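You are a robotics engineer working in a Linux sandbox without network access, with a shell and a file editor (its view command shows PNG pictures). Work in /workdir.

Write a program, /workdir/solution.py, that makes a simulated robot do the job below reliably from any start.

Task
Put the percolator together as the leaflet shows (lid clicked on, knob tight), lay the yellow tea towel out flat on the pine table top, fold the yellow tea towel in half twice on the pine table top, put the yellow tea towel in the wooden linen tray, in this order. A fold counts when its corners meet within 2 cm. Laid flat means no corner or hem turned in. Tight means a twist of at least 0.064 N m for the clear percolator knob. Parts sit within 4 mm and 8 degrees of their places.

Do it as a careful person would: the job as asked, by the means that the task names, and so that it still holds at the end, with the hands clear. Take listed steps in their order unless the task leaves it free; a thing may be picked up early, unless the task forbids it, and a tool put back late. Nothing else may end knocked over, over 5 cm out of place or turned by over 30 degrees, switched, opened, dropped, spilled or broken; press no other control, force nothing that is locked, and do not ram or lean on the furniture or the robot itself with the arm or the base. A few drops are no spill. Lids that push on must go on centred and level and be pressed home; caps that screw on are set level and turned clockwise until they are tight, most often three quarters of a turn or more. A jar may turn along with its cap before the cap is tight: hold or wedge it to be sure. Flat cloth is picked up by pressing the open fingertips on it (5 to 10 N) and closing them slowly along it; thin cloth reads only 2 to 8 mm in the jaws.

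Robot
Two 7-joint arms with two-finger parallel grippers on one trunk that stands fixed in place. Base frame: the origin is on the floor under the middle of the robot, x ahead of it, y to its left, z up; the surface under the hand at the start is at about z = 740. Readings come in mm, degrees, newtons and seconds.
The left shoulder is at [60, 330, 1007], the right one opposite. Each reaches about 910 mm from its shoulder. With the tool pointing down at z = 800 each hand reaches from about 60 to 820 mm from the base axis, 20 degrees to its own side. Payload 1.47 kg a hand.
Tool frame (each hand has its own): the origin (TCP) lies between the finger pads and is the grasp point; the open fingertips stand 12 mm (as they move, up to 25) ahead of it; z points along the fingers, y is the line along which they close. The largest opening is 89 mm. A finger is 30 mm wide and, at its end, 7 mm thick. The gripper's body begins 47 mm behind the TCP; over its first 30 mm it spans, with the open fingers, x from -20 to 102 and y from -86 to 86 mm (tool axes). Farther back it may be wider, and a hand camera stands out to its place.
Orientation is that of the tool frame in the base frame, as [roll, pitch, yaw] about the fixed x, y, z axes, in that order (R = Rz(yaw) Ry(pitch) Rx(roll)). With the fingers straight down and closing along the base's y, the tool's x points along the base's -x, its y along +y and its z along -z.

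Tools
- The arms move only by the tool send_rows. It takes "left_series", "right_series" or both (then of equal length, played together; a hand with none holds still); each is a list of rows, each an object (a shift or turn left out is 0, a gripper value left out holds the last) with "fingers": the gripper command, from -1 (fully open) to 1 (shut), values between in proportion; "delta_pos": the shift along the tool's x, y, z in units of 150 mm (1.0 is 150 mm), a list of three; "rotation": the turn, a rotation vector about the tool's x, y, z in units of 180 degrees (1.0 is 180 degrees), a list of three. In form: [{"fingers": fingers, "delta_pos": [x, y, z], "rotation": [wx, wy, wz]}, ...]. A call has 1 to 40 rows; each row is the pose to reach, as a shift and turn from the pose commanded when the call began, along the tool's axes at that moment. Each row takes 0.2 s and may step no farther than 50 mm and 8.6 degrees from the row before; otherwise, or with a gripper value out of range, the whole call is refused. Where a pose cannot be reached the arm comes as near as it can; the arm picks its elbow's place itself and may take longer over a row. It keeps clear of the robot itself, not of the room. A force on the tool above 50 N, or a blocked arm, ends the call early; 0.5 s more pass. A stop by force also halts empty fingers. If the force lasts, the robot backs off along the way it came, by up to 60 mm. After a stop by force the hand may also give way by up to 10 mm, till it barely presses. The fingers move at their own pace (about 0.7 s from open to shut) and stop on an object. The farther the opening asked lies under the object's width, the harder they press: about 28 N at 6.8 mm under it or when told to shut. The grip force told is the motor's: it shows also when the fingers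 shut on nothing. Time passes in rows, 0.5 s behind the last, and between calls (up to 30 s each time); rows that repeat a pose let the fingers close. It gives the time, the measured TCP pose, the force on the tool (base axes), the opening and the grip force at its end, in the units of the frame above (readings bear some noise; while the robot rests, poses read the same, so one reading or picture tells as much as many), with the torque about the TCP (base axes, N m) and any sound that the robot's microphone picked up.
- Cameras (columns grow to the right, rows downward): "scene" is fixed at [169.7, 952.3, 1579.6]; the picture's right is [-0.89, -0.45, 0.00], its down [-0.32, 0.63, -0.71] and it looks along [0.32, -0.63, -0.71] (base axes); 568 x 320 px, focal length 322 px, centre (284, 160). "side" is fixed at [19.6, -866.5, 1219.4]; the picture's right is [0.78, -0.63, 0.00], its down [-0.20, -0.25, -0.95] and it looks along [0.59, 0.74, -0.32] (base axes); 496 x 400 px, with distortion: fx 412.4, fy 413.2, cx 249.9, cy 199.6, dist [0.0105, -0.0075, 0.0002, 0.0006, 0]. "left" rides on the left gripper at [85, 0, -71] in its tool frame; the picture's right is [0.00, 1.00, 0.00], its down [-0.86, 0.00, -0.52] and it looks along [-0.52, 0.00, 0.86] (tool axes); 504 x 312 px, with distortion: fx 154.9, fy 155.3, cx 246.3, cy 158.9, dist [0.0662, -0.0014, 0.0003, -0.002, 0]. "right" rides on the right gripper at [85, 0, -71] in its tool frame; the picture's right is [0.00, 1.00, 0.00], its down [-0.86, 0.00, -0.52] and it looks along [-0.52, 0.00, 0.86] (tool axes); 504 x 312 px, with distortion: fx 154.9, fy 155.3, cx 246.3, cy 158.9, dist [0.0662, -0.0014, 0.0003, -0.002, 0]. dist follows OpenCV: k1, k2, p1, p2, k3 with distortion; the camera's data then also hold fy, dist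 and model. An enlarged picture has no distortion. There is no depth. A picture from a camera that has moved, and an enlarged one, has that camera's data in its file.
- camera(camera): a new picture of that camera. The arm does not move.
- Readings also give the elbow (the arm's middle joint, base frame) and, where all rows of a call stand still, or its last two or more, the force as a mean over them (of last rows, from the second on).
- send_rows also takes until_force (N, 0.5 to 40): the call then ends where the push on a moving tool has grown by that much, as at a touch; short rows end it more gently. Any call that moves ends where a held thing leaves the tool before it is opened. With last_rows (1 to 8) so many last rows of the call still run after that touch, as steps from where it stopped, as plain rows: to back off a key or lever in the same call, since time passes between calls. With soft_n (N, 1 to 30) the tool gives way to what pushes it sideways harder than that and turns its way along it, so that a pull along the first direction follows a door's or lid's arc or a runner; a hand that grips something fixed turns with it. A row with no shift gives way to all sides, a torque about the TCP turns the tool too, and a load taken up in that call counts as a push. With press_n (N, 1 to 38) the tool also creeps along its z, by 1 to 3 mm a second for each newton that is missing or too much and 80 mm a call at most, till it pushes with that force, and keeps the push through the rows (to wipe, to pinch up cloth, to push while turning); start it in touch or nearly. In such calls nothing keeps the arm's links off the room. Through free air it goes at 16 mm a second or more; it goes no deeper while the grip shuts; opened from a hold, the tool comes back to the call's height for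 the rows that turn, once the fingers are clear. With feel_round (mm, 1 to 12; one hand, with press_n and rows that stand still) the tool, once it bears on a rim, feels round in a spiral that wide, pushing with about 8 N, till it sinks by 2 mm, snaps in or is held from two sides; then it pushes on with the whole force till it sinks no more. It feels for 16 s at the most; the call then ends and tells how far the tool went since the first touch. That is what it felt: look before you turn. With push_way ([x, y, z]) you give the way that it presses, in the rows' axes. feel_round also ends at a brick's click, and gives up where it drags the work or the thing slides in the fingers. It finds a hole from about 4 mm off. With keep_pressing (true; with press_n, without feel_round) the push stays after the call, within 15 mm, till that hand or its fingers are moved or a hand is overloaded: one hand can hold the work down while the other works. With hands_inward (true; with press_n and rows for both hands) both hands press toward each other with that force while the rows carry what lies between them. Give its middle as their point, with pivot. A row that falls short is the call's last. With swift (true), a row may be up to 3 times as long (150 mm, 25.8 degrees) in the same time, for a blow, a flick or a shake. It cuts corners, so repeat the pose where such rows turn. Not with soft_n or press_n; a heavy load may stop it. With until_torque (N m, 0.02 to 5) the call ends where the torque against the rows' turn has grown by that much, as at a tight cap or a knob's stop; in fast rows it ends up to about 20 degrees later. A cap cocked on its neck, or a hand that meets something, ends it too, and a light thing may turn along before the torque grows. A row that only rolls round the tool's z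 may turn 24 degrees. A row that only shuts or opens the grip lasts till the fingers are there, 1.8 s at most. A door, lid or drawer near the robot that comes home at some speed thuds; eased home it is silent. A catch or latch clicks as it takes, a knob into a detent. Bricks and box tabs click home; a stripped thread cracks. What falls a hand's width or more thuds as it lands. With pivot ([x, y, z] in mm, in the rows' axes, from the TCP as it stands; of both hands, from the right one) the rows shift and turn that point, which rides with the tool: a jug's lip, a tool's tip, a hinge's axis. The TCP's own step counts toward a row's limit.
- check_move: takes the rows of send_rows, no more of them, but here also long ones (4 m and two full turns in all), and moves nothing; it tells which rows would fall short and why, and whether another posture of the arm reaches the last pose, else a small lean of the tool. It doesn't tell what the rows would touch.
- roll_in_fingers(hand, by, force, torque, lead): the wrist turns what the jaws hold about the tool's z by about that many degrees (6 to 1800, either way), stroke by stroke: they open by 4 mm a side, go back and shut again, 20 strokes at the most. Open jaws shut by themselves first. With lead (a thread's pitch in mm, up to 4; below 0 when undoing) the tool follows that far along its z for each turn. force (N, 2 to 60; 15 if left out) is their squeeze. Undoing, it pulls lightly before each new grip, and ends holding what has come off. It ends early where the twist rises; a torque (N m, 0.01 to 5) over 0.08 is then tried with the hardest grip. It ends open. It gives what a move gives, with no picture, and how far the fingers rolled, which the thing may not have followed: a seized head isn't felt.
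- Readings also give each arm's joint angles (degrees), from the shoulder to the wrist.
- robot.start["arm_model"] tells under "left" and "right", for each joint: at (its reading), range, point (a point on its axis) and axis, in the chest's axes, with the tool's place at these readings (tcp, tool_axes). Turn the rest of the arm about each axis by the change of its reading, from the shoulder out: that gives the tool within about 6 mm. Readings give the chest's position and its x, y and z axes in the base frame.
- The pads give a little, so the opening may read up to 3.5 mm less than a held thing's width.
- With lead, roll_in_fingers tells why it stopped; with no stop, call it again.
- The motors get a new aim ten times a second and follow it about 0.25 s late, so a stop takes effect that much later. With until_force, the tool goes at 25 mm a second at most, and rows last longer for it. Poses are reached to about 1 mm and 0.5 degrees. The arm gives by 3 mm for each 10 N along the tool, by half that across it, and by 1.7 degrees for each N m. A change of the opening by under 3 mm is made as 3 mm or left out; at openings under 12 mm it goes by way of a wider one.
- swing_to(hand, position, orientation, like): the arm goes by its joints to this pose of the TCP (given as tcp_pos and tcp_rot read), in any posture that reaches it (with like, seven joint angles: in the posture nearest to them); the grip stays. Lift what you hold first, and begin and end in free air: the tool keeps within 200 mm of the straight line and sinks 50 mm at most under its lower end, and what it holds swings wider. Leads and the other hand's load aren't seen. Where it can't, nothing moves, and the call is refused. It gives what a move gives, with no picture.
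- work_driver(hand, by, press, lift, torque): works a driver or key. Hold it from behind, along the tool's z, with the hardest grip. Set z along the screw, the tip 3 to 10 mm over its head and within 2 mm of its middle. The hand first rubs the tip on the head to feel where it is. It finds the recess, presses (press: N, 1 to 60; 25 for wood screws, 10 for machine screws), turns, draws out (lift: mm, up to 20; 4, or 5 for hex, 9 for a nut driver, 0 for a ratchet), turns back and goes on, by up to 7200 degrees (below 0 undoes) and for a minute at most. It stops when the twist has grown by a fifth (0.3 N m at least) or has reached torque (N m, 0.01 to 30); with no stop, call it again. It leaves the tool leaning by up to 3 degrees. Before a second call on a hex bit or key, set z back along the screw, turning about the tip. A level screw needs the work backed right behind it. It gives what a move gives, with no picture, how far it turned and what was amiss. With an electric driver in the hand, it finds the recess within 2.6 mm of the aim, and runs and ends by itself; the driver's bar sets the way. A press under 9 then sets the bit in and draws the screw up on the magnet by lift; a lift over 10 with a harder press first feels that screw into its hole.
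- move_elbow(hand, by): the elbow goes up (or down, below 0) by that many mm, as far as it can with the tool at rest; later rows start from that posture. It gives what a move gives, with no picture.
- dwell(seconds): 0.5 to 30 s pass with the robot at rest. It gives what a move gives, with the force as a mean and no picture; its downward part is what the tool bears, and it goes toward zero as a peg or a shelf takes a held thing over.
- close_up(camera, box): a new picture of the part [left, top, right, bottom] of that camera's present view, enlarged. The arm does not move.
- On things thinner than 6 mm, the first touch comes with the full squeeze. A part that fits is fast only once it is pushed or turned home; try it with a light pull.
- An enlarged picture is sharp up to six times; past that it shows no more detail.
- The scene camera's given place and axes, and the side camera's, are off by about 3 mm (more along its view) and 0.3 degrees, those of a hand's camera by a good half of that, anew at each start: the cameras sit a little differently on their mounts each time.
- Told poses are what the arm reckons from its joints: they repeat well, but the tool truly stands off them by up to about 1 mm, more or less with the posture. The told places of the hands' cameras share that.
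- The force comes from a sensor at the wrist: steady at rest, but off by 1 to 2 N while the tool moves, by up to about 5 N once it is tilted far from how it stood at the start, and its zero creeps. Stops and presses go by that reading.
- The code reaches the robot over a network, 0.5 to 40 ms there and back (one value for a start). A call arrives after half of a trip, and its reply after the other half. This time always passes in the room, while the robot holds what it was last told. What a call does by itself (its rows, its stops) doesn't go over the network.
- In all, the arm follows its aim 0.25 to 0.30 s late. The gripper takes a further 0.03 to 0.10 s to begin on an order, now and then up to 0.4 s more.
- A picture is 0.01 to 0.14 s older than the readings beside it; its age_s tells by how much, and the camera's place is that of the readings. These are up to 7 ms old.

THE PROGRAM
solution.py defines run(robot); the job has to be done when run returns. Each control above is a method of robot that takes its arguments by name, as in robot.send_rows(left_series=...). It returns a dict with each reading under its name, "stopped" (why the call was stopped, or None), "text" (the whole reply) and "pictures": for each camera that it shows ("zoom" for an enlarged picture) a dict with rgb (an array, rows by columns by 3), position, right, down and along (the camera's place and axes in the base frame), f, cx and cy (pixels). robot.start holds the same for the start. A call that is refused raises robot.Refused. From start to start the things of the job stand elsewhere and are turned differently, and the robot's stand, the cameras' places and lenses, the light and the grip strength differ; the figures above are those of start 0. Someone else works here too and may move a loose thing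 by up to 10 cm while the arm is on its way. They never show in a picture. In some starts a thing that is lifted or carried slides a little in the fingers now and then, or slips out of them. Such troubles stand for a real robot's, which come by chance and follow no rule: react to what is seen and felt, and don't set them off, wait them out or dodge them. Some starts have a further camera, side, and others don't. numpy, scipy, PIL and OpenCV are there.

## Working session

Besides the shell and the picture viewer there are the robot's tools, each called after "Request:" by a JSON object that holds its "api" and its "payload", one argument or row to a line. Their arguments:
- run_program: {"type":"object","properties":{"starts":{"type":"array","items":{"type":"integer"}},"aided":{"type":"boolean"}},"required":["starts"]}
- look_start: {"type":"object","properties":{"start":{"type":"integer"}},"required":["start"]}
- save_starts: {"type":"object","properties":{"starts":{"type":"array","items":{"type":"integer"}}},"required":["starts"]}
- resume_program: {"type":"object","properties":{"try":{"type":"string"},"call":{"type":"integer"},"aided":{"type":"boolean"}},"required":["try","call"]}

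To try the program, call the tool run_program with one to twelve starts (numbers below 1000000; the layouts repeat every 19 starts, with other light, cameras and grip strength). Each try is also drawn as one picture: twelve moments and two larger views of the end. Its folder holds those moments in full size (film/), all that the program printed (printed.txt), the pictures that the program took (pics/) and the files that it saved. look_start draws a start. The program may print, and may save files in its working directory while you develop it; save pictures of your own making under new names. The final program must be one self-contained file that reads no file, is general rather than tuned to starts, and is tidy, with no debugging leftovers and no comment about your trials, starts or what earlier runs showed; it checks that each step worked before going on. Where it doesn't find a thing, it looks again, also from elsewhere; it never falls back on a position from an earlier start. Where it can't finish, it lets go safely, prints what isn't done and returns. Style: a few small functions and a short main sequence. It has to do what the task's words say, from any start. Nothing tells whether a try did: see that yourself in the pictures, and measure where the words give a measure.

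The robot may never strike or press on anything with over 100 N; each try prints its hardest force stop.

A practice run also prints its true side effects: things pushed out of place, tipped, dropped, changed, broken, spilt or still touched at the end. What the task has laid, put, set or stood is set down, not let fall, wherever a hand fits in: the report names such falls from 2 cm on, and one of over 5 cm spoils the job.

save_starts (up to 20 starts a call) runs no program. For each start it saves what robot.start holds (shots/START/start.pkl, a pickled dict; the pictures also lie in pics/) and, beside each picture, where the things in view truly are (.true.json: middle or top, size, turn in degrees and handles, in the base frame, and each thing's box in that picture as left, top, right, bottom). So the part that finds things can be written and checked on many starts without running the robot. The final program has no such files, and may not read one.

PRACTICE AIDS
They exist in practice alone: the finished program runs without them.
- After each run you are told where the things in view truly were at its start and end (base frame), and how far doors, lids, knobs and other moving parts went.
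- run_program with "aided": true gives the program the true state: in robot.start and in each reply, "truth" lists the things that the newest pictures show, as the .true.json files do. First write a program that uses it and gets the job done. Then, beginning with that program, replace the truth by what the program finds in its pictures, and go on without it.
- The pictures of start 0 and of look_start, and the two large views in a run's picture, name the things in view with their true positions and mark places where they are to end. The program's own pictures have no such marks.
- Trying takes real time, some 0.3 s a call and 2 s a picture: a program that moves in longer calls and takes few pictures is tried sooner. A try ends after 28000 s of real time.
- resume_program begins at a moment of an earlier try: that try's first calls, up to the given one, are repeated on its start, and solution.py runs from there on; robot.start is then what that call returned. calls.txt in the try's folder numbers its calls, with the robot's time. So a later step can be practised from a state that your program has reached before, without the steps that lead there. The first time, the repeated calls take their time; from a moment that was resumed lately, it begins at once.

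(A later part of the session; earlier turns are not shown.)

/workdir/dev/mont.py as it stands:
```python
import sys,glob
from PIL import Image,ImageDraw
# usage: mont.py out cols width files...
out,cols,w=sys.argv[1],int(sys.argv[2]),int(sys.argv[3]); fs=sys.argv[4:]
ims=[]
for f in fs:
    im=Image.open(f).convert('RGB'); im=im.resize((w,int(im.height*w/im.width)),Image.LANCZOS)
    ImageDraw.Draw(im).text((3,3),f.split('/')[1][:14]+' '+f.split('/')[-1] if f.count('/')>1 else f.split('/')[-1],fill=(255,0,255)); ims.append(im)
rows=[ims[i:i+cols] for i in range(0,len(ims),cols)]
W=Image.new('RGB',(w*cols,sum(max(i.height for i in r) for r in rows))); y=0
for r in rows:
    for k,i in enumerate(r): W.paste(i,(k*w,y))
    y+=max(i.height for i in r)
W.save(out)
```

View /workdir/m0.png

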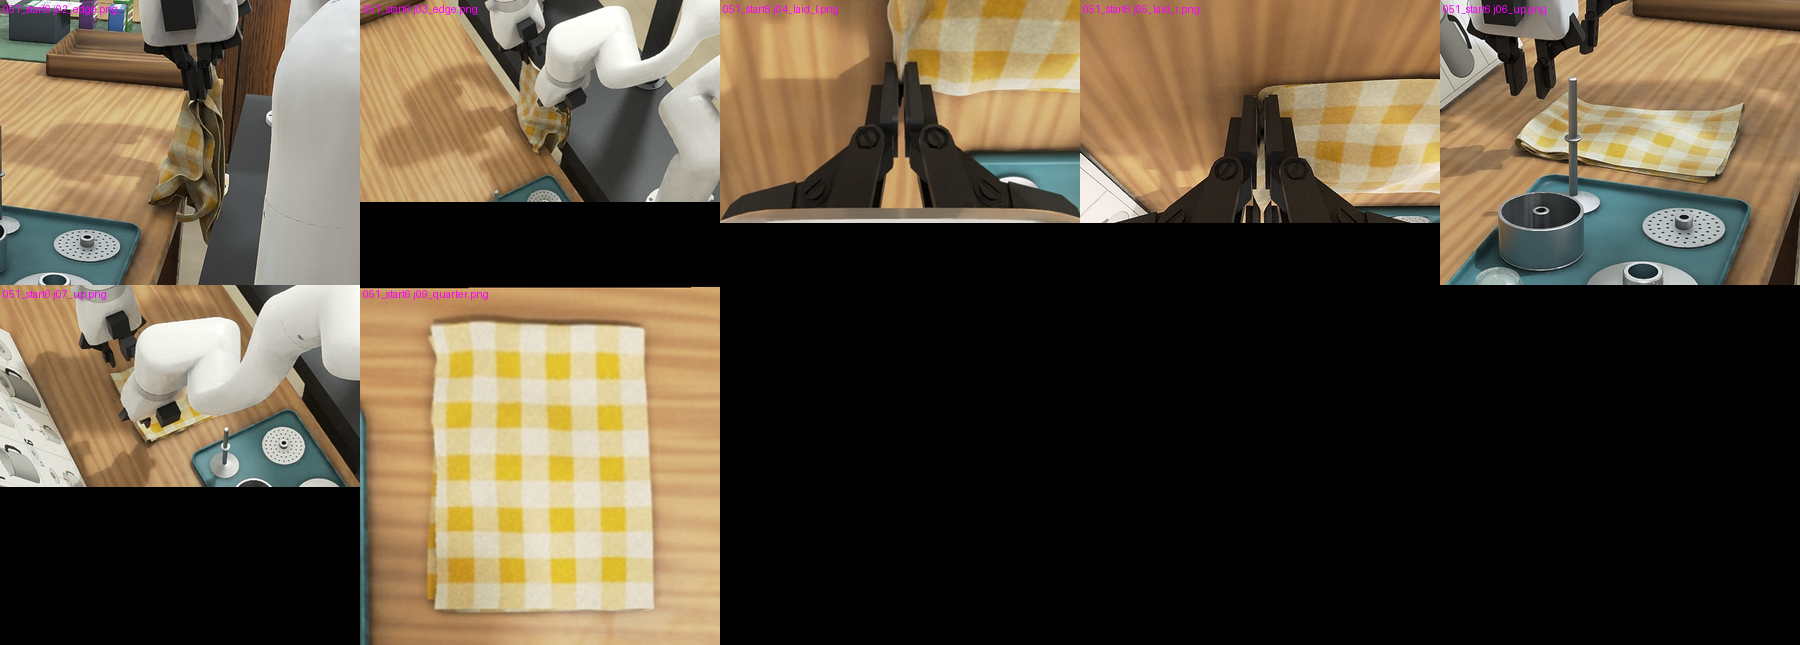

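```bash
cd /workdir && ls && ls dev && cat mk.sh bl.sh
```

```text
bl.sh
cl.sh
dev
ev.py
lg.sh
m0.png
m1.png
mk.sh
pics
runs
shots
solution.py
start0
truth_all.txt
dbg.py
e1.py
e10.py
e11.py
e12.py
e13.py
e14.py
e15.py
e16.py
e17.py
e18.py
e19.py
e2.py
e20.py
e21.py
e22.py
e23.py
e24.py
e25.py
e26.py
e3.py
e4.py
e5.py
e6.py
e7.py
e8.py
e9.py
kin.py
lib0.py
mont.py
off.py
old2_p6.py
old_p4.py
old_p6.py
p0_head.py
p1_arms.py
p2_view.py
p3_parts_see.py
p4_towel_see.py
p5_percolator.py
p6_towel.py
p7_room.py
r.py
t1.py
t10.py
t11.py
t12.py
t2.py
t3.py
t4.py
t5.py
t6.py
t7.py
t8.py
t9.py
tw.py
v.py
#!/bin/bash
cd /workdir/dev; cat p0_head.py p1_arms.py p2_view.py p3_parts_see.py p4_towel_see.py dbg.py "$@" > ../solution.py; cd ..; python3 -c "import solution"; date
#!/bin/bash
# bl.sh cols width : log + montage of the newest run
d=$(ls -d runs/* | tail -1); grep -vE "^\[ *[0-9]+\] (shut|   box|   true|LOOK|   seen)" $d/log.txt | cut -c9-170; ls $d/j*.png >/dev/null 2>&1 && python3 dev/mont.py m0.png ${1:-6} ${2:-260} $d/j*.png
```

```bash
cd /workdir/dev && cat p0_head.py p1_arms.py p2_view.py
```

```text
"""Assemble the percolator, then spread, fold and put away the tea towel."""
import collections
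import itertools

import cv2
import numpy as np
from scipy import ndimage
from scipy.optimize import least_squares
from scipy.spatial.transform import Rotation

HANDS = ("left", "right")
SIDE = {"left": 1.0, "right": -1.0}
OPEN = 89.0
TABLE = 740.0


class Failed(Exception):
    """A step could not be done."""


def unit(v):
    v = np.asarray(v, float)
    return v / np.linalg.norm(v)


def norm(v):
    return float(np.linalg.norm(v))


def heading(v):
    return float(np.degrees(np.arctan2(v[1], v[0])))


def toward(angle):
    return np.array([np.cos(np.radians(angle)), np.sin(np.radians(angle))])


def wrap(angle, period=360.0):
    return (angle + period / 2) % period - period / 2


# ---------------------------------------------------------------- moving the arms

def pose(xy, z, yaw, lean=(0.0, 0.0)):
    """A hand pose: place, turn about the vertical, and the way the fingers lean (degrees).

    At yaw 0 the fingers close along y and the camera is on the robot's side."""
    return np.array([xy[0], xy[1], z, yaw, lean[0], lean[1]], float)


def axes_of(p):
    lean = Rotation.from_rotvec([p[5], -p[4], 0.0], degrees=True)
    return (lean * Rotation.from_euler("z", p[3], degrees=True)).as_matrix() @ np.diag([-1.0, 1.0, -1.0])


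def raised(p, dz):
    return p + [0, 0, dz, 0, 0, 0]


def shifted(p, xy):
    return p + [xy[0], xy[1], 0, 0, 0, 0]


def turned(p, angle):
    return p + [0, 0, 0, angle, 0, 0]


def fingertip(gap):
    """How far the fingertips stand ahead of the TCP at this opening."""
    return 25.0 - 13.0 * ((gap - 10.0) / 79.0) ** 2


class Arms:
    """The robot's controls, with poses in the base frame."""

    def __init__(self, robot):
        self.robot = robot
        self.now = robot.dwell(seconds=0.5)
        self.shoulder = {h: np.array(self.now["chest position"][:2]) + [60.0, 330.0 * SIDE[h]] for h in HANDS}
        self.aim = {h: self.pose(h) for h in HANDS}
        self.camera_shift = {h: np.zeros(3) for h in HANDS}

    def axes(self, hand):
        return Rotation.from_euler("xyz", self.now[hand + "_tcp_rot"], degrees=True).as_matrix()

    def place(self, hand):
        return np.array(self.now[hand + "_tcp_pos"], float)

    def gap(self, hand):
        return self.now[hand + "_finger_gap"]

    def force(self, hand):
        return np.array(self.now[hand + "_contact_force"], float)

    def wrist(self, hand, xy, yaw):
        """The last joint's angle that this yaw takes with the elbow up."""
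        return SIDE[hand] * (yaw - heading(np.asarray(xy[:2]) - self.shoulder[hand])) - 180.0

    def yaw_for(self, hand, xy, wrist):
        return SIDE[hand] * (wrist - self.wrist(hand, xy, 0.0))

    def easy_yaw(self, hand, xy, yaw, period=360.0, wrist=0.0):
        """The yaw, give or take whole periods, that leaves the last joint nearest to `wrist`."""
        return yaw - SIDE[hand] * period * round((self.wrist(hand, xy, yaw) - wrist) / period)

    def pose(self, hand):
        axes, place = self.axes(hand), self.place(hand)
        flat = axes[:2, 2]
        lean = flat / max(norm(flat), 1e-9) * np.degrees(np.arctan2(norm(flat), -axes[2, 2]))
        yaw = heading(Rotation.from_rotvec([-lean[1], lean[0], 0], degrees=True).apply(-axes[:, 0]))
        return pose(place, place[2], self.easy_yaw(hand, place, yaw, wrist=self.now[hand + "_joint angles"][6]), lean)

    def call(self, control, hands, goals=None, **arguments):
        """Use a control, and keep track of the poses that the next rows will start from."""
        self.now = getattr(self.robot, control)(**arguments)
        if self.now["stopped"] and "as was ask" not in self.now["stopped"] and "torque" not in self.now["stopped"]: say(self, 'STOP ' + control)  #DBG
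        for hand in hands:
            found = self.pose(hand)
            goal = goals[hand] if goals and not self.now["stopped"] else found
            self.aim[hand] = goal + 0.3 * (found - goal) if norm(found - goal) < 2.0 else found
        return self.now["stopped"]

    def rows(self, hand, poses, gaps):
        place, axes = self.aim[hand][:3], axes_of(self.aim[hand])
        rows = []
        for p, gap in zip(poses, gaps):
            row = {"delta_pos": (axes.T @ (p[:3] - place) / 150.0).tolist(),
                   "rotation": (Rotation.from_matrix(axes.T @ axes_of(p)).as_rotvec() / np.pi).tolist()}
            if gap is not None:
                row["fingers"] = float(np.clip(1.0 - 2.0 * gap / OPEN, -1.0, 1.0))
            rows.append(row)
        return rows

    def trace(self, ways, speed, spin):
        """Cut each hand's way points into rows that the hands play together."""
        last = {h: self.aim[h] for h in ways}
        out = {h: [] for h in ways}
        for goals in zip(*ways.values()):
            steps = [g - last[h] for h, g in zip(ways, goals)]
            seconds = max(max(norm(s[:3]) / speed, (abs(s[3]) + norm(s[4:])) / spin) for s in steps)
            count = max(1, int(np.ceil(seconds / 0.2)))
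            for h, s in zip(ways, steps):
                out[h] += [last[h] + s * k / count for k in range(1, count + 1)]
                last[h] = last[h] + s
        return {h: poses + poses[-1:] for h, poses in out.items()}

    def move(self, ways, speed=220.0, gap=None, spin=40.0, **options):
        """Take one or both hands through their way points; returns why it stopped, or None."""
        poses = self.trace({h: np.atleast_2d(w) for h, w in ways.items()}, speed, spin)
        total = len(next(iter(poses.values())))
        size = int(np.ceil(total / np.ceil(total / 40)))
        for first in range(0, total, size):
            part = {h: p[first:first + size] for h, p in poses.items()}
            series = {h + "_series": self.rows(h, p, [gap] * size) for h, p in part.items()}
            if self.call("send_rows", part, {h: p[-1] for h, p in part.items()}, **series, **options):
                return self.now["stopped"]
            if any(norm(self.place(h) - p[-1][:3]) > 15 for h, p in part.items()):
                log('SHORT', [(h[0], self.place(h).astype(int), p[-1].astype(int)) for h, p in part.items()], [str(v)[8:90] for k, v in self.now.items() if 'reach' in k])  #DBG
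                return "out of reach"
        return None

    def travel(self, goals, height, **options):
        """Go up to a safe height, across, and down to the goals."""
        def lifted(p):
            return raised(p, max(0.0, height - p[2]))
        return self.move({h: [lifted(self.aim[h]), lifted(goal), goal] for h, goal in goals.items()}, **options)

    def fingers(self, hands, gaps, **options):
        gaps = np.atleast_1d(gaps)
        series = {h + "_series": self.rows(h, [self.aim[h]] * len(gaps), gaps) for h in hands}
        return self.call("send_rows", hands, None if options else self.aim, **series, **options)

    def work_fingers(self, strokes, press):
        """Open or shut slowly while pressing down; a stroke is (first gap, last gap, the hand's shift meanwhile)."""
        count = max(1, int(max(abs(last - first) for first, last, _ in strokes.values()) / 5))
        shares = np.clip(np.arange(count + 4) / count, 0, 1)
        series = {}
        for hand, (first, last, shift) in strokes.items():
            gaps = first + (last - first) * np.r_[0, shares[:-1]]
            series[hand + "_series"] = self.rows(hand, [shifted(self.aim[hand], share * shift) for share in shares],
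                                                 np.where(gaps < 13, 0.0, gaps))
        return self.call("send_rows", strokes, **series, press_n=press)

    def swing(self, hand, goal):
        """Go by the joints, and arrive with the elbow up."""
        reach = heading(goal[:2] - self.shoulder[hand]) * -SIDE[hand]
        like = [reach, 5.0, 0.0, 105.0, 0.0, 75.0, float(np.clip(self.wrist(hand, goal, goal[3]), -170, 170))]
        turn = Rotation.from_matrix(axes_of(goal)).as_euler("xyz", degrees=True)
        self.call("swing_to", [hand], {hand: goal}, hand=hand, position=goal[:3].tolist(), orientation=turn.tolist(),
                  like=like)

    def wait(self, seconds):
        self.call("dwell", [], seconds=seconds)

    def picture(self, hand, points=None):
        """The hand camera's picture, or the part of it that shows these points, enlarged."""
        shift = self.axes(hand) @ self.camera_shift[hand]
        whole = View(self.robot.camera(camera=hand)["pictures"][hand], shift)
        if points is None:
            return whole
        return View(self.robot.close_up(camera=hand, box=whole.box_round(points))["pictures"]["zoom"], shift)


# ---------------------------------------------------------------- pictures

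class View:
    """A picture with its camera."""

    def __init__(self, picture, shift):
        self.rgb = picture["rgb"]
        self.eye = np.array(picture["position"], float) + shift
        self.axes = np.array([picture["right"], picture["down"], picture["along"]], float)
        self.focal = np.array([picture["f"], picture.get("fy", picture["f"])], float)
        self.centre = np.array([picture["cx"], picture["cy"]], float)
        self.dist = np.array(picture.get("dist", np.zeros(5)), float)
        self.size = np.array(self.rgb.shape[1::-1])

    def project(self, points):
        local = (np.asarray(points, float) - self.eye) @ self.axes.T
        depth = np.maximum(local[..., 2], 1e-3)
        x, y = local[..., 0] / depth, local[..., 1] / depth
        k1, k2, p1, p2, _ = self.dist
        r2 = np.minimum(x * x + y * y, 9.0)
        gain = 1 + k1 * r2 + k2 * r2 * r2
        bent = np.stack([x * gain + 2 * p1 * x * y + p2 * (r2 + 2 * x * x),
                         y * gain + p1 * (r2 + 2 * y * y) + 2 * p2 * x * y], -1)
        return bent * self.focal + self.centre - 0.5

    def rays(self, pixels):
        flat = (np.asarray(pixels, float).reshape(-1, 1, 2) + 0.5 - self.centre) / self.focal
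        flat = cv2.undistortPoints(flat, np.eye(3), self.dist).reshape(-1, 2)
        return np.c_[flat, np.ones(len(flat))] @ self.axes

    def on_level(self, pixels, z):
        rays = self.rays(pixels)
        return self.eye + rays * ((z - self.eye[2]) / rays[:, 2:])

    def box_round(self, points):
        """The part of the picture that holds these points."""
        pixels = self.project(points).reshape(-1, 2)
        low = np.clip(pixels.min(0), 0, self.size - 30)
        return [int(round(edge)) for edge in np.r_[low, np.clip(pixels.max(0), low + 30, self.size)]]


def patch(low, high, z):
    return np.array([[x, y, z] for x in (low[0], high[0]) for y in (low[1], high[1])])


def circle(middle, radius):
    return middle + np.c_[radius * toward(np.arange(0, 360, 30)).T, np.zeros(12)]


def lab_of(rgb, blur=0.8):
    """Lightness, redness and yellowness."""
    return cv2.cvtColor(cv2.GaussianBlur(rgb.astype(np.float32) / 255.0, (0, 0), blur), cv2.COLOR_RGB2Lab)


def disc(radius):
    size = 2 * int(round(radius)) + 1
    return cv2.getStructuringElement(cv2.MORPH_ELLIPSE, (size, size))


def morph(mask, how, radius):
    return cv2.morphologyEx(mask.astype(np.uint8), how, disc(radius)) > 0


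def largest(mask, weight=None):
    labels, count = ndimage.label(mask)
    if not count:
        return mask
    return labels == 1 + np.argmax(ndimage.sum(mask if weight is None else weight, labels, range(1, count + 1)))


class Plan:
    """What some views show of a level, drawn from above; rows run along x, columns along y."""

    def __init__(self, views, low, high, z, cell=1.0):
        self.low, self.cell = np.array(low, float), cell
        self.xy = np.stack(np.meshgrid(*[np.arange(a, b, cell) for a, b in zip(low, high)], indexing="ij"), -1)
        points = np.dstack([self.xy, np.full(self.xy.shape[:2], z)])
        self.rgb = np.zeros(self.xy.shape[:2] + (3,), np.uint8)
        self.seen = np.zeros(self.xy.shape[:2], bool)
        for view in views:
            pixels = view.project(points).astype(np.float32)
            inside = ((pixels >= 0) & (pixels <= view.size - 1)).all(-1)
            self.rgb[inside] = cv2.remap(view.rgb, pixels, None, cv2.INTER_LINEAR)[inside]
            self.seen |= inside

    def outline(self, mask):
        """The mask's border, anticlockwise, a point for each millimetre."""
        loops, _ = cv2.findContours(mask.astype(np.uint8), cv2.RETR_EXTERNAL, cv2.CHAIN_APPROX_NONE)
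        loop = max(loops, key=len)[:, 0, ::-1] * self.cell + self.low
        loop = ndimage.gaussian_filter1d(loop, 1.5, axis=0, mode="wrap")
        if cv2.contourArea(loop.astype(np.float32), oriented=True) < 0:
            loop = loop[::-1]
        run = np.r_[0, np.cumsum(np.linalg.norm(np.diff(loop, axis=0), axis=1))]
        return np.stack([np.interp(np.arange(0, run[-1]), run, c) for c in loop.T], -1)
```

```bash
cd /workdir/dev && cat p6_towel.py
```

```text
# ---------------------------------------------------------------- handling the towel

Spot = collections.namedtuple("Spot", "pose gap shift")


def level_spot(point, yaw, gap):
    return Spot(pose(point, TABLE + fingertip(gap), yaw), gap, np.zeros(2))


def top_spot(tip):
    """A grip of the top layer alone, a little way in from a pointed place."""
    return level_spot(tip.point + 48 * toward(tip.inward), tip.inward + 90, 44.0)


def edge_spot(point, inward, bite, thickness=1.3):
    """A grip of an edge: one finger holds the cloth down, the other comes along the table and scoops it up."""
    gap, way = bite + 7.0, toward(inward)
    tilt = thickness / (gap + 7)
    middle = point + (bite - gap / 2 - tilt * fingertip(gap)) * way
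    return Spot(pose(middle, TABLE + fingertip(gap), inward + 90, np.degrees(tilt) * way), gap, (gap / 2 - 1) * way)


def tip_spot(sight, tip, inward):
    """A grip of a pointed place: of a flat corner by the hem that lies across `inward`, else across the point."""
    if sight.squareness(tip) > 0.4:
        swing = 45.0 if wrap(inward - tip.inward) > 0 else -45.0
        return edge_spot(tip.point + 17 * toward(tip.inward - swing), tip.inward + swing, BITE)
    middle = tip.point + 24 * toward(tip.inward)
    steps = np.arange(-40.0, 41.0)
    across = toward(tip.inward + 90)
    covered = steps[sight.at(sight.mask, middle + steps[:, None] * across)]
    low, high = (covered.min(), covered.max()) if len(covered) else (0.0, 0.0)
    return level_spot(middle + (low + high) / 2 * across, tip.inward, float(np.clip(high - low + 8, 46, 70)))


class Towel:
    """Both hands' work on the towel, within the clear part of the table from `low` to `high`."""

    def __init__(self, arms, low, high):
        self.arms, self.low, self.high = arms, np.array(low, float), np.array(high, float)
        self.mid = np.array([self.low[0] + 200.0, self.high[1] - 270.0])
        self.near_hem = max(self.low[0] + 15.0, min(self.high[0] - 372.0, 290.0))
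        self.level_yaw, self.tried, self.hem_helps = {}, [], True

    def usable(self, hand, xy, yaw):
        """The nearest yaw that the wrist can take there."""
        return self.arms.yaw_for(hand, xy, np.clip(self.arms.wrist(hand, xy, yaw), -165.0, 165.0))

    def sight(self, low, high):
        plan = Plan([self.arms.picture("left", patch(low, high, TABLE))], low, high, TABLE + 2)
        return Sight(plan, (plan.xy > self.low + 2).all(-1) & (plan.xy[..., 0] < self.high[0] - 2))

    def look(self, across=0.0, closely=True):
        xy = np.array([self.mid[0] + 10.0, max(self.mid[1] + across, -40.0)])
        self.arms.travel({"left": pose(xy, TABLE + 380, self.usable("left", xy, 0.0), (-8, 0))}, TABLE + 260, gap=OPEN)
        sight = self.sight(self.low - [10, 20], self.high + [10, 60])
        if closely:
            sight = self.sight(np.floor(sight.outline.min(0) - 40), np.ceil(sight.outline.max(0) + 40))
        draw(self, sight)  #DBG
        return sight

    def cramp(self, hand, spot):
        """By how much the hand at this spot would be short of room or of reach."""
        place, ahead, across = spot.pose[:2], toward(spot.pose[3]), toward(spot.pose[3] + 90)
        fingers = np.array([place + a * ahead + b * across * (spot.gap / 2 + 7) for a in (-15, 15) for b in (-1, 1)])
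        body = np.array([place + a * ahead + b * across for a in (-102, 20) for b in (-70, 70)])
        radius = norm(place - self.arms.shoulder[hand])
        return max(0.0, self.low[1] + 25 - fingers[:, 1].min(), fingers[:, 1].max() - self.high[1] - 10,
                   self.low[0] + 5 - place[0], fingers[:, 0].max() - self.high[0] + 3,
                   *(body.max(0) - self.high - [40, 70]), radius - 675, 195 - radius,
                   abs(self.arms.wrist(hand, place, spot.pose[3])) - 168)

    def facing(self, hand, spot, span):
        """The spot, turned so that the wrist can later point the cloth's `span` at the other hand."""
        turn = wrap(-90.0 * SIDE[hand] - span)
        best = min((spot._replace(pose=turned(spot.pose, 180.0 * k)) for k in range(-4, 5)),
                   key=lambda s: 50 * self.cramp(hand, s) + abs(SIDE[hand] * (s.pose[3] + turn) - 60.0))
        self.level_yaw[hand] = best.pose[3] + turn
        return best

    def touch_down(self, spots, press):
        """Set the fingertips on their spots."""
        arms = self.arms
        mark(spots)  #DBG
        if arms.travel({h: raised(s.pose, 70) for h, s in spots.items()}, TABLE + 200):
            raise Failed("the towel is out of reach")
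        for hand, spot in spots.items():
            arms.fingers([hand], spot.gap)
        arms.move({h: raised(s.pose, 45) for h, s in spots.items()}, speed=100)
        arms.move({h: raised(s.pose, 2) for h, s in spots.items()}, speed=25, until_force=press)
        series = {h + "_series": arms.rows(h, [arms.aim[h]] * 4, [None] * 4) for h in spots}
        arms.call("send_rows", spots, **series, press_n=press)
        if max(arms.place(h)[2] - s.pose[2] for h, s in spots.items()) > 22:
            raise Failed("something is in the way of the fingers")

    def pinch(self, spots):
        arms = self.arms
        self.tried += [spot.pose[:2] for spot in spots.values()]
        self.touch_down(spots, 7)
        gaps = {h: s.gap for h, s in spots.items()}
        for _ in range(8):
            if not arms.work_fingers({h: (gaps[h], 0.0, s.shift * gaps[h] / s.gap) for h, s in spots.items()}, 7):
                break
            gaps = {h: arms.gap(h) for h in spots}
        say(arms, 'shut', *spots)  #DBG
        self.carry({h: raised(arms.aim[h], 20) for h in spots}, speed=60)
        if min(arms.gap(h) for h in spots) < 1.3:
            raise Failed("the grip of the towel is too slight")

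    def holds(self, hand):
        return 0.8 < self.arms.gap(hand) < 18

    def carry(self, ways, speed=130.0):
        if self.arms.move(ways, speed=speed):
            raise Failed("the towel could not be carried on")
        if not all(self.holds(h) for h in ways):
            raise Failed("the towel is not in the hand")

    def smooth_out(self, way, apart=np.zeros(2)):
        """Let go, and stroke the pinched-up ends out along this way without touching what lies flat."""
        arms = self.arms
        arms.fingers(HANDS, 21.0)
        ends = {h: shifted(arms.aim[h], 42 * way) for h in HANDS}
        arms.move({h: [end, shifted(raised(end, 70), SIDE[h] * apart)] for h, end in ends.items()}, speed=80)

    def let_go(self):
        """Set down whatever the hands hold, in the middle of the clear part."""
        arms = self.arms
        holding = sorted((h for h in HANDS if self.holds(h)), key=lambda h: arms.aim[h][2])
        for hand in sorted(HANDS, key=lambda h: holding.index(h) if h in holding else -1):
            place = arms.aim[hand]
            if hand in holding and place[2] > TABLE + 70:
                xy = self.mid + [60, 150 * SIDE[hand]]
                yaw = self.usable(hand, xy, place[3])
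                arms.move({hand: [pose(xy - [60, 40 * SIDE[hand]], place[2], yaw), pose(xy, TABLE + 45, yaw)]}, speed=150)
            arms.fingers([hand], max(50.0, arms.gap(hand)))
            arms.move({hand: raised(arms.aim[hand], 60)})
            park(arms, hand)

    # ---- spreading

    def trail(self):
        """Let the towel hang from the right hand, then draw it over the table: its lowest corner comes last."""
        arms = self.arms

        def at(across, height, lean):
            xy = self.mid + [0, across]
            return pose(xy, TABLE + height, self.usable("right", xy, -30.0), lean * unit(xy - arms.shoulder["right"]))

        self.carry({"right": [raised(arms.aim["right"], 120), at(190, 570, 55)]}, speed=200)
        arms.wait(1.0)
        self.carry({"right": [at(170, 520, 48), at(-130, 270, 0), at(-250, 230, 0)]})

    def abreast(self, x, height, width, lean=0.0):
        """Poses for the hands side by side."""
        places = {h: np.array([x, self.mid[1] + SIDE[h] * width / 2]) for h in HANDS}
        return {h: pose(xy, TABLE + height, self.usable(h, xy, self.level_yaw[h]), (lean, 0)) for h, xy in places.items()}

    def carry_abreast(self, *stations):
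        way = [self.abreast(*station) for station in stations]
        self.carry({h: [poses[h] for poses in way] for h in HANDS})

    def stretch(self, most):
        """Lift the towel between the hands and draw it taut; returns how far apart they get."""
        arms, x = self.arms, self.low[0] + 170.0
        width = min(norm(arms.place("left") - arms.place("right")), 280.0)
        self.carry({h: raised(arms.aim[h], max(0.0, TABLE + 120 - arms.aim[h][2])) for h in HANDS})
        self.carry_abreast((x, 400, width))
        arms.move(self.abreast(x, 400, most), speed=25, until_force=2.0)
        width = norm(arms.place("left") - arms.place("right"))
        log('WIDTH', round(width), arms.gap('left'), arms.gap('right'), arms.force('left'), [round(arms.aim[h][3]) for h in HANDS])  #DBG
        return width

    def lay(self, width, length):
        """Draw the hanging towel over the table's front edge, and down flat behind it."""
        edge, end = self.low[0], self.near_hem + length
        self.carry_abreast((edge - 15, 380, width, -22), (edge - 15, length - 28, width, -22), (edge + 140, 130, width),
                           (end - 40, 50, width), (end, 31, width))
        self.smooth_out(toward(0))

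    def hem_spots(self, sight):
        """Grips for the ends of the likeliest long hem that the hands can get at, if there is one."""
        for score, left, right, inward in sight.long_hems():
            spots = {hand: self.facing(hand, tip_spot(sight, tip, inward), heading(other.point - tip.point))
                     for hand, tip, other in (("left", left, right), ("right", right, left))}
            log('HEM', round(score, 2), [(round(s.gap), round(self.cramp(h, s))) for h, s in spots.items()]) if score > 0.55 else 0  #DBG
            if score > 0.55 and max(self.cramp(h, s) for h, s in spots.items()) < 6:
                return spots
        return None

    def first_spot(self, sight):
        """Where to take the towel to let it hang: best by one of its own corners."""
        middle = sight.outline.mean(0)
        choices = [(-9.0, level_spot(middle, 0.0, 60.0), 0.0)]
        for tip in sight.tips:
            worth = sight.squareness(tip) + norm(tip.point - middle) / 100
            choices += [(worth, tip_spot(sight, tip, tip.inward + turn), tip.inward) for turn in (-45, 45)]
            choices += [(worth - (0.5 if self.hem_helps else -0.5), top_spot(tip), tip.inward)]

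        def promise(choice):
            spot = self.facing("right", *choice[1:])
            used = sum(norm(spot.pose[:2] - earlier) < 30 for earlier in self.tried[-3:])
            return choice[0] - 2 * used - self.cramp("right", spot) - 10 * bool(self.cramp("right", spot))

        return self.facing("right", *max(choices, key=promise)[1:])

    def lay_by_diagonal(self, sight):
        """Hang the towel from a tip, take the corner that trails, and lay it down from these two."""
        arms = self.arms
        park(arms, "left")
        self.pinch({"right": self.first_spot(sight)})
        self.trail()
        sight = self.look(110, closely=False)
        tip = max(sight.tips, key=lambda t: t.point[1])
        log('TRAIL', round(tip.point[1] - arms.place("right")[1]), round(sight.squareness(tip), 1))  #DBG
        spot = self.facing("left", tip_spot(sight, tip, tip.inward + 45 * np.sign(wrap(-90 - tip.inward))), tip.inward)
        if tip.point[1] < arms.place("right")[1] + 270 or self.cramp("left", spot):
            park(arms, "left")
            down = shifted(raised(arms.aim["right"], -180), (0, 10))
            arms.move({"right": down}, speed=130)
            raise Failed("the towel trails too short")
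        self.pinch({"left": spot})
        self.lay(self.stretch(500.0) - 20, 260)

    def spread(self, sight):
        spots = self.hem_spots(sight) if self.hem_helps else None
        if spots:
            self.pinch(spots)
            self.lay(self.stretch(LONG) - 6, SHORT - BITE)
        else:
            self.lay_by_diagonal(sight)
        return bool(spots)

    # ---- folding

    def fold_toward(self, sight):
        """Bring the far hem onto the near one."""
        near_left, near_right, far_right, far_left = sight.corners
        across = unit(far_right - far_left)
        starts = {"left": far_left + 17 * across, "right": far_right - 17 * across}
        ends = {"left": near_left + 17 * across, "right": near_right - 17 * across}
        way = unit(near_left + near_right - far_left - far_right)
        spots = {h: self.facing(h, edge_spot(starts[h], heading(way), BITE), -90 * SIDE[h]) for h in HANDS}
        self.pinch(spots)

        def at(hand, run, height, lean):
            place = starts[hand] + run / SHORT * (ends[hand] - starts[hand])
            return pose(place - 25 * np.radians(lean) * way, TABLE + 25 + height, spots[hand].pose[3], lean * way)

        stations = ((BITE + 34, 36, 0), (SHORT / 2, SHORT / 2 - BITE - 5, 0), (SHORT - BITE - 31, 38, 15), (SHORT - BITE + F1, 9, 15))
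        self.carry({h: [at(h, *station) for station in stations] for h in HANDS}, speed=80)
        self.smooth_out(way)

    def fold_across(self, sight):
        """Bring the left end onto the right one, with one hand behind the other."""
        def stand(end, way, run, height):
            """The left hand at the loose corners and the right one at the crease, leaning apart."""
            back = toward(heading(way) + 90)
            return {h: pose(end + run * way + inset * back, TABLE + 25 + height, heading(back) + yaw, lean * back)
                    for h, inset, yaw, lean in (("left", IN[0], 0, IN[2]), ("right", IN[1], -180, -IN[3]))}

        def carry(*stands):
            self.carry({h: [s[h] for s in stands] for h in HANDS}, speed=80)

        near_left, end, _, far_left = sight.corners
        way, bite, side = unit(end - near_left), BITE2, unit(far_left - near_left)
        spots = {}
        for hand, p in stand(near_left, way, 0, 0).items():
            spot = edge_spot(near_left + norm(p[:2] - near_left) * side, heading(way), bite, 1.0)
            spots[hand] = spot._replace(pose=np.r_[spot.pose[:3], p[3], spot.pose[4:] + p[4:]])
        self.arms.travel({"left": pose((300, 330), TABLE + 260, 0)}, TABLE + 260)
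        self.pinch(spots)
        drag = max(0.0, -190 - end[1])
        carry(stand(near_left, way, 125, 115), stand(near_left, way, LONG / 2 - 95 - drag - min(drag, 40), 150),
              stand(near_left, way, LONG / 2 - drag, LONG / 2 - bite - 10))
        below = self.arms.place("left")[1] - 50
        sight = self.sight(np.array([self.low[0], below - 260]), np.array([self.near_hem + 260, below]))
        draw(self, sight); corners = sight.corners  #DBG
        end, way = corners[1], unit(corners[1] - corners[0])
        carry(stand(end, way, -bite - 45, 50), stand(end, way, F2 - bite, 15))
        self.smooth_out(way, 10 * toward(heading(way) - 90))
        self.arms.move({h: shifted(raised(self.arms.aim[h], 100), (0, 150 * SIDE[h])) for h in HANDS})

    def put_in(self, sight, middle, yaw):
        """Take the folded towel by its spine, draw it over the tray's far wall and down inside."""
        arms, bite = self.arms, 80.0
        near_left, near_right, far_right, far_left = sight.corners
        spine, way = (near_left + far_left) / 2, unit(near_right + far_right - near_left - far_left)
        spot = edge_spot(spine, heading(way), bite, 5.0)
        spot = spot._replace(pose=turned(spot.pose, -180), shift=spot.shift + BIAS * way)
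        park(arms, "left")
        self.pinch({"right": spot})
        length, back = 165.0, toward(yaw + 180)

        def at(run, height):
            return pose(middle + (run - 136.5) * back, TABLE + 31 + height, yaw - 90)

        lifted = [pose(spine + run * way, TABLE + height, spot.pose[3]) for run, height in ((110, 155), (150, 245))]
        self.carry({"right": lifted + [at(-50, 220)]})
        towel_truth(arms, 'right')  #DBG
        self.carry({"right": [at(-50, length), at(30, length - 10), at(100, 120), at(length - 15, 70),
                              at(length + 12, 35), at(length + 26, 15)]}, speed=80)
        arms.fingers(["right"], [0, 0, 0], press_n=4)
        arms.work_fingers({"right": (10.0, 76.0, 23 * back)}, 4)
        arms.move({"right": raised(arms.aim["right"], 120)}, speed=100)
```

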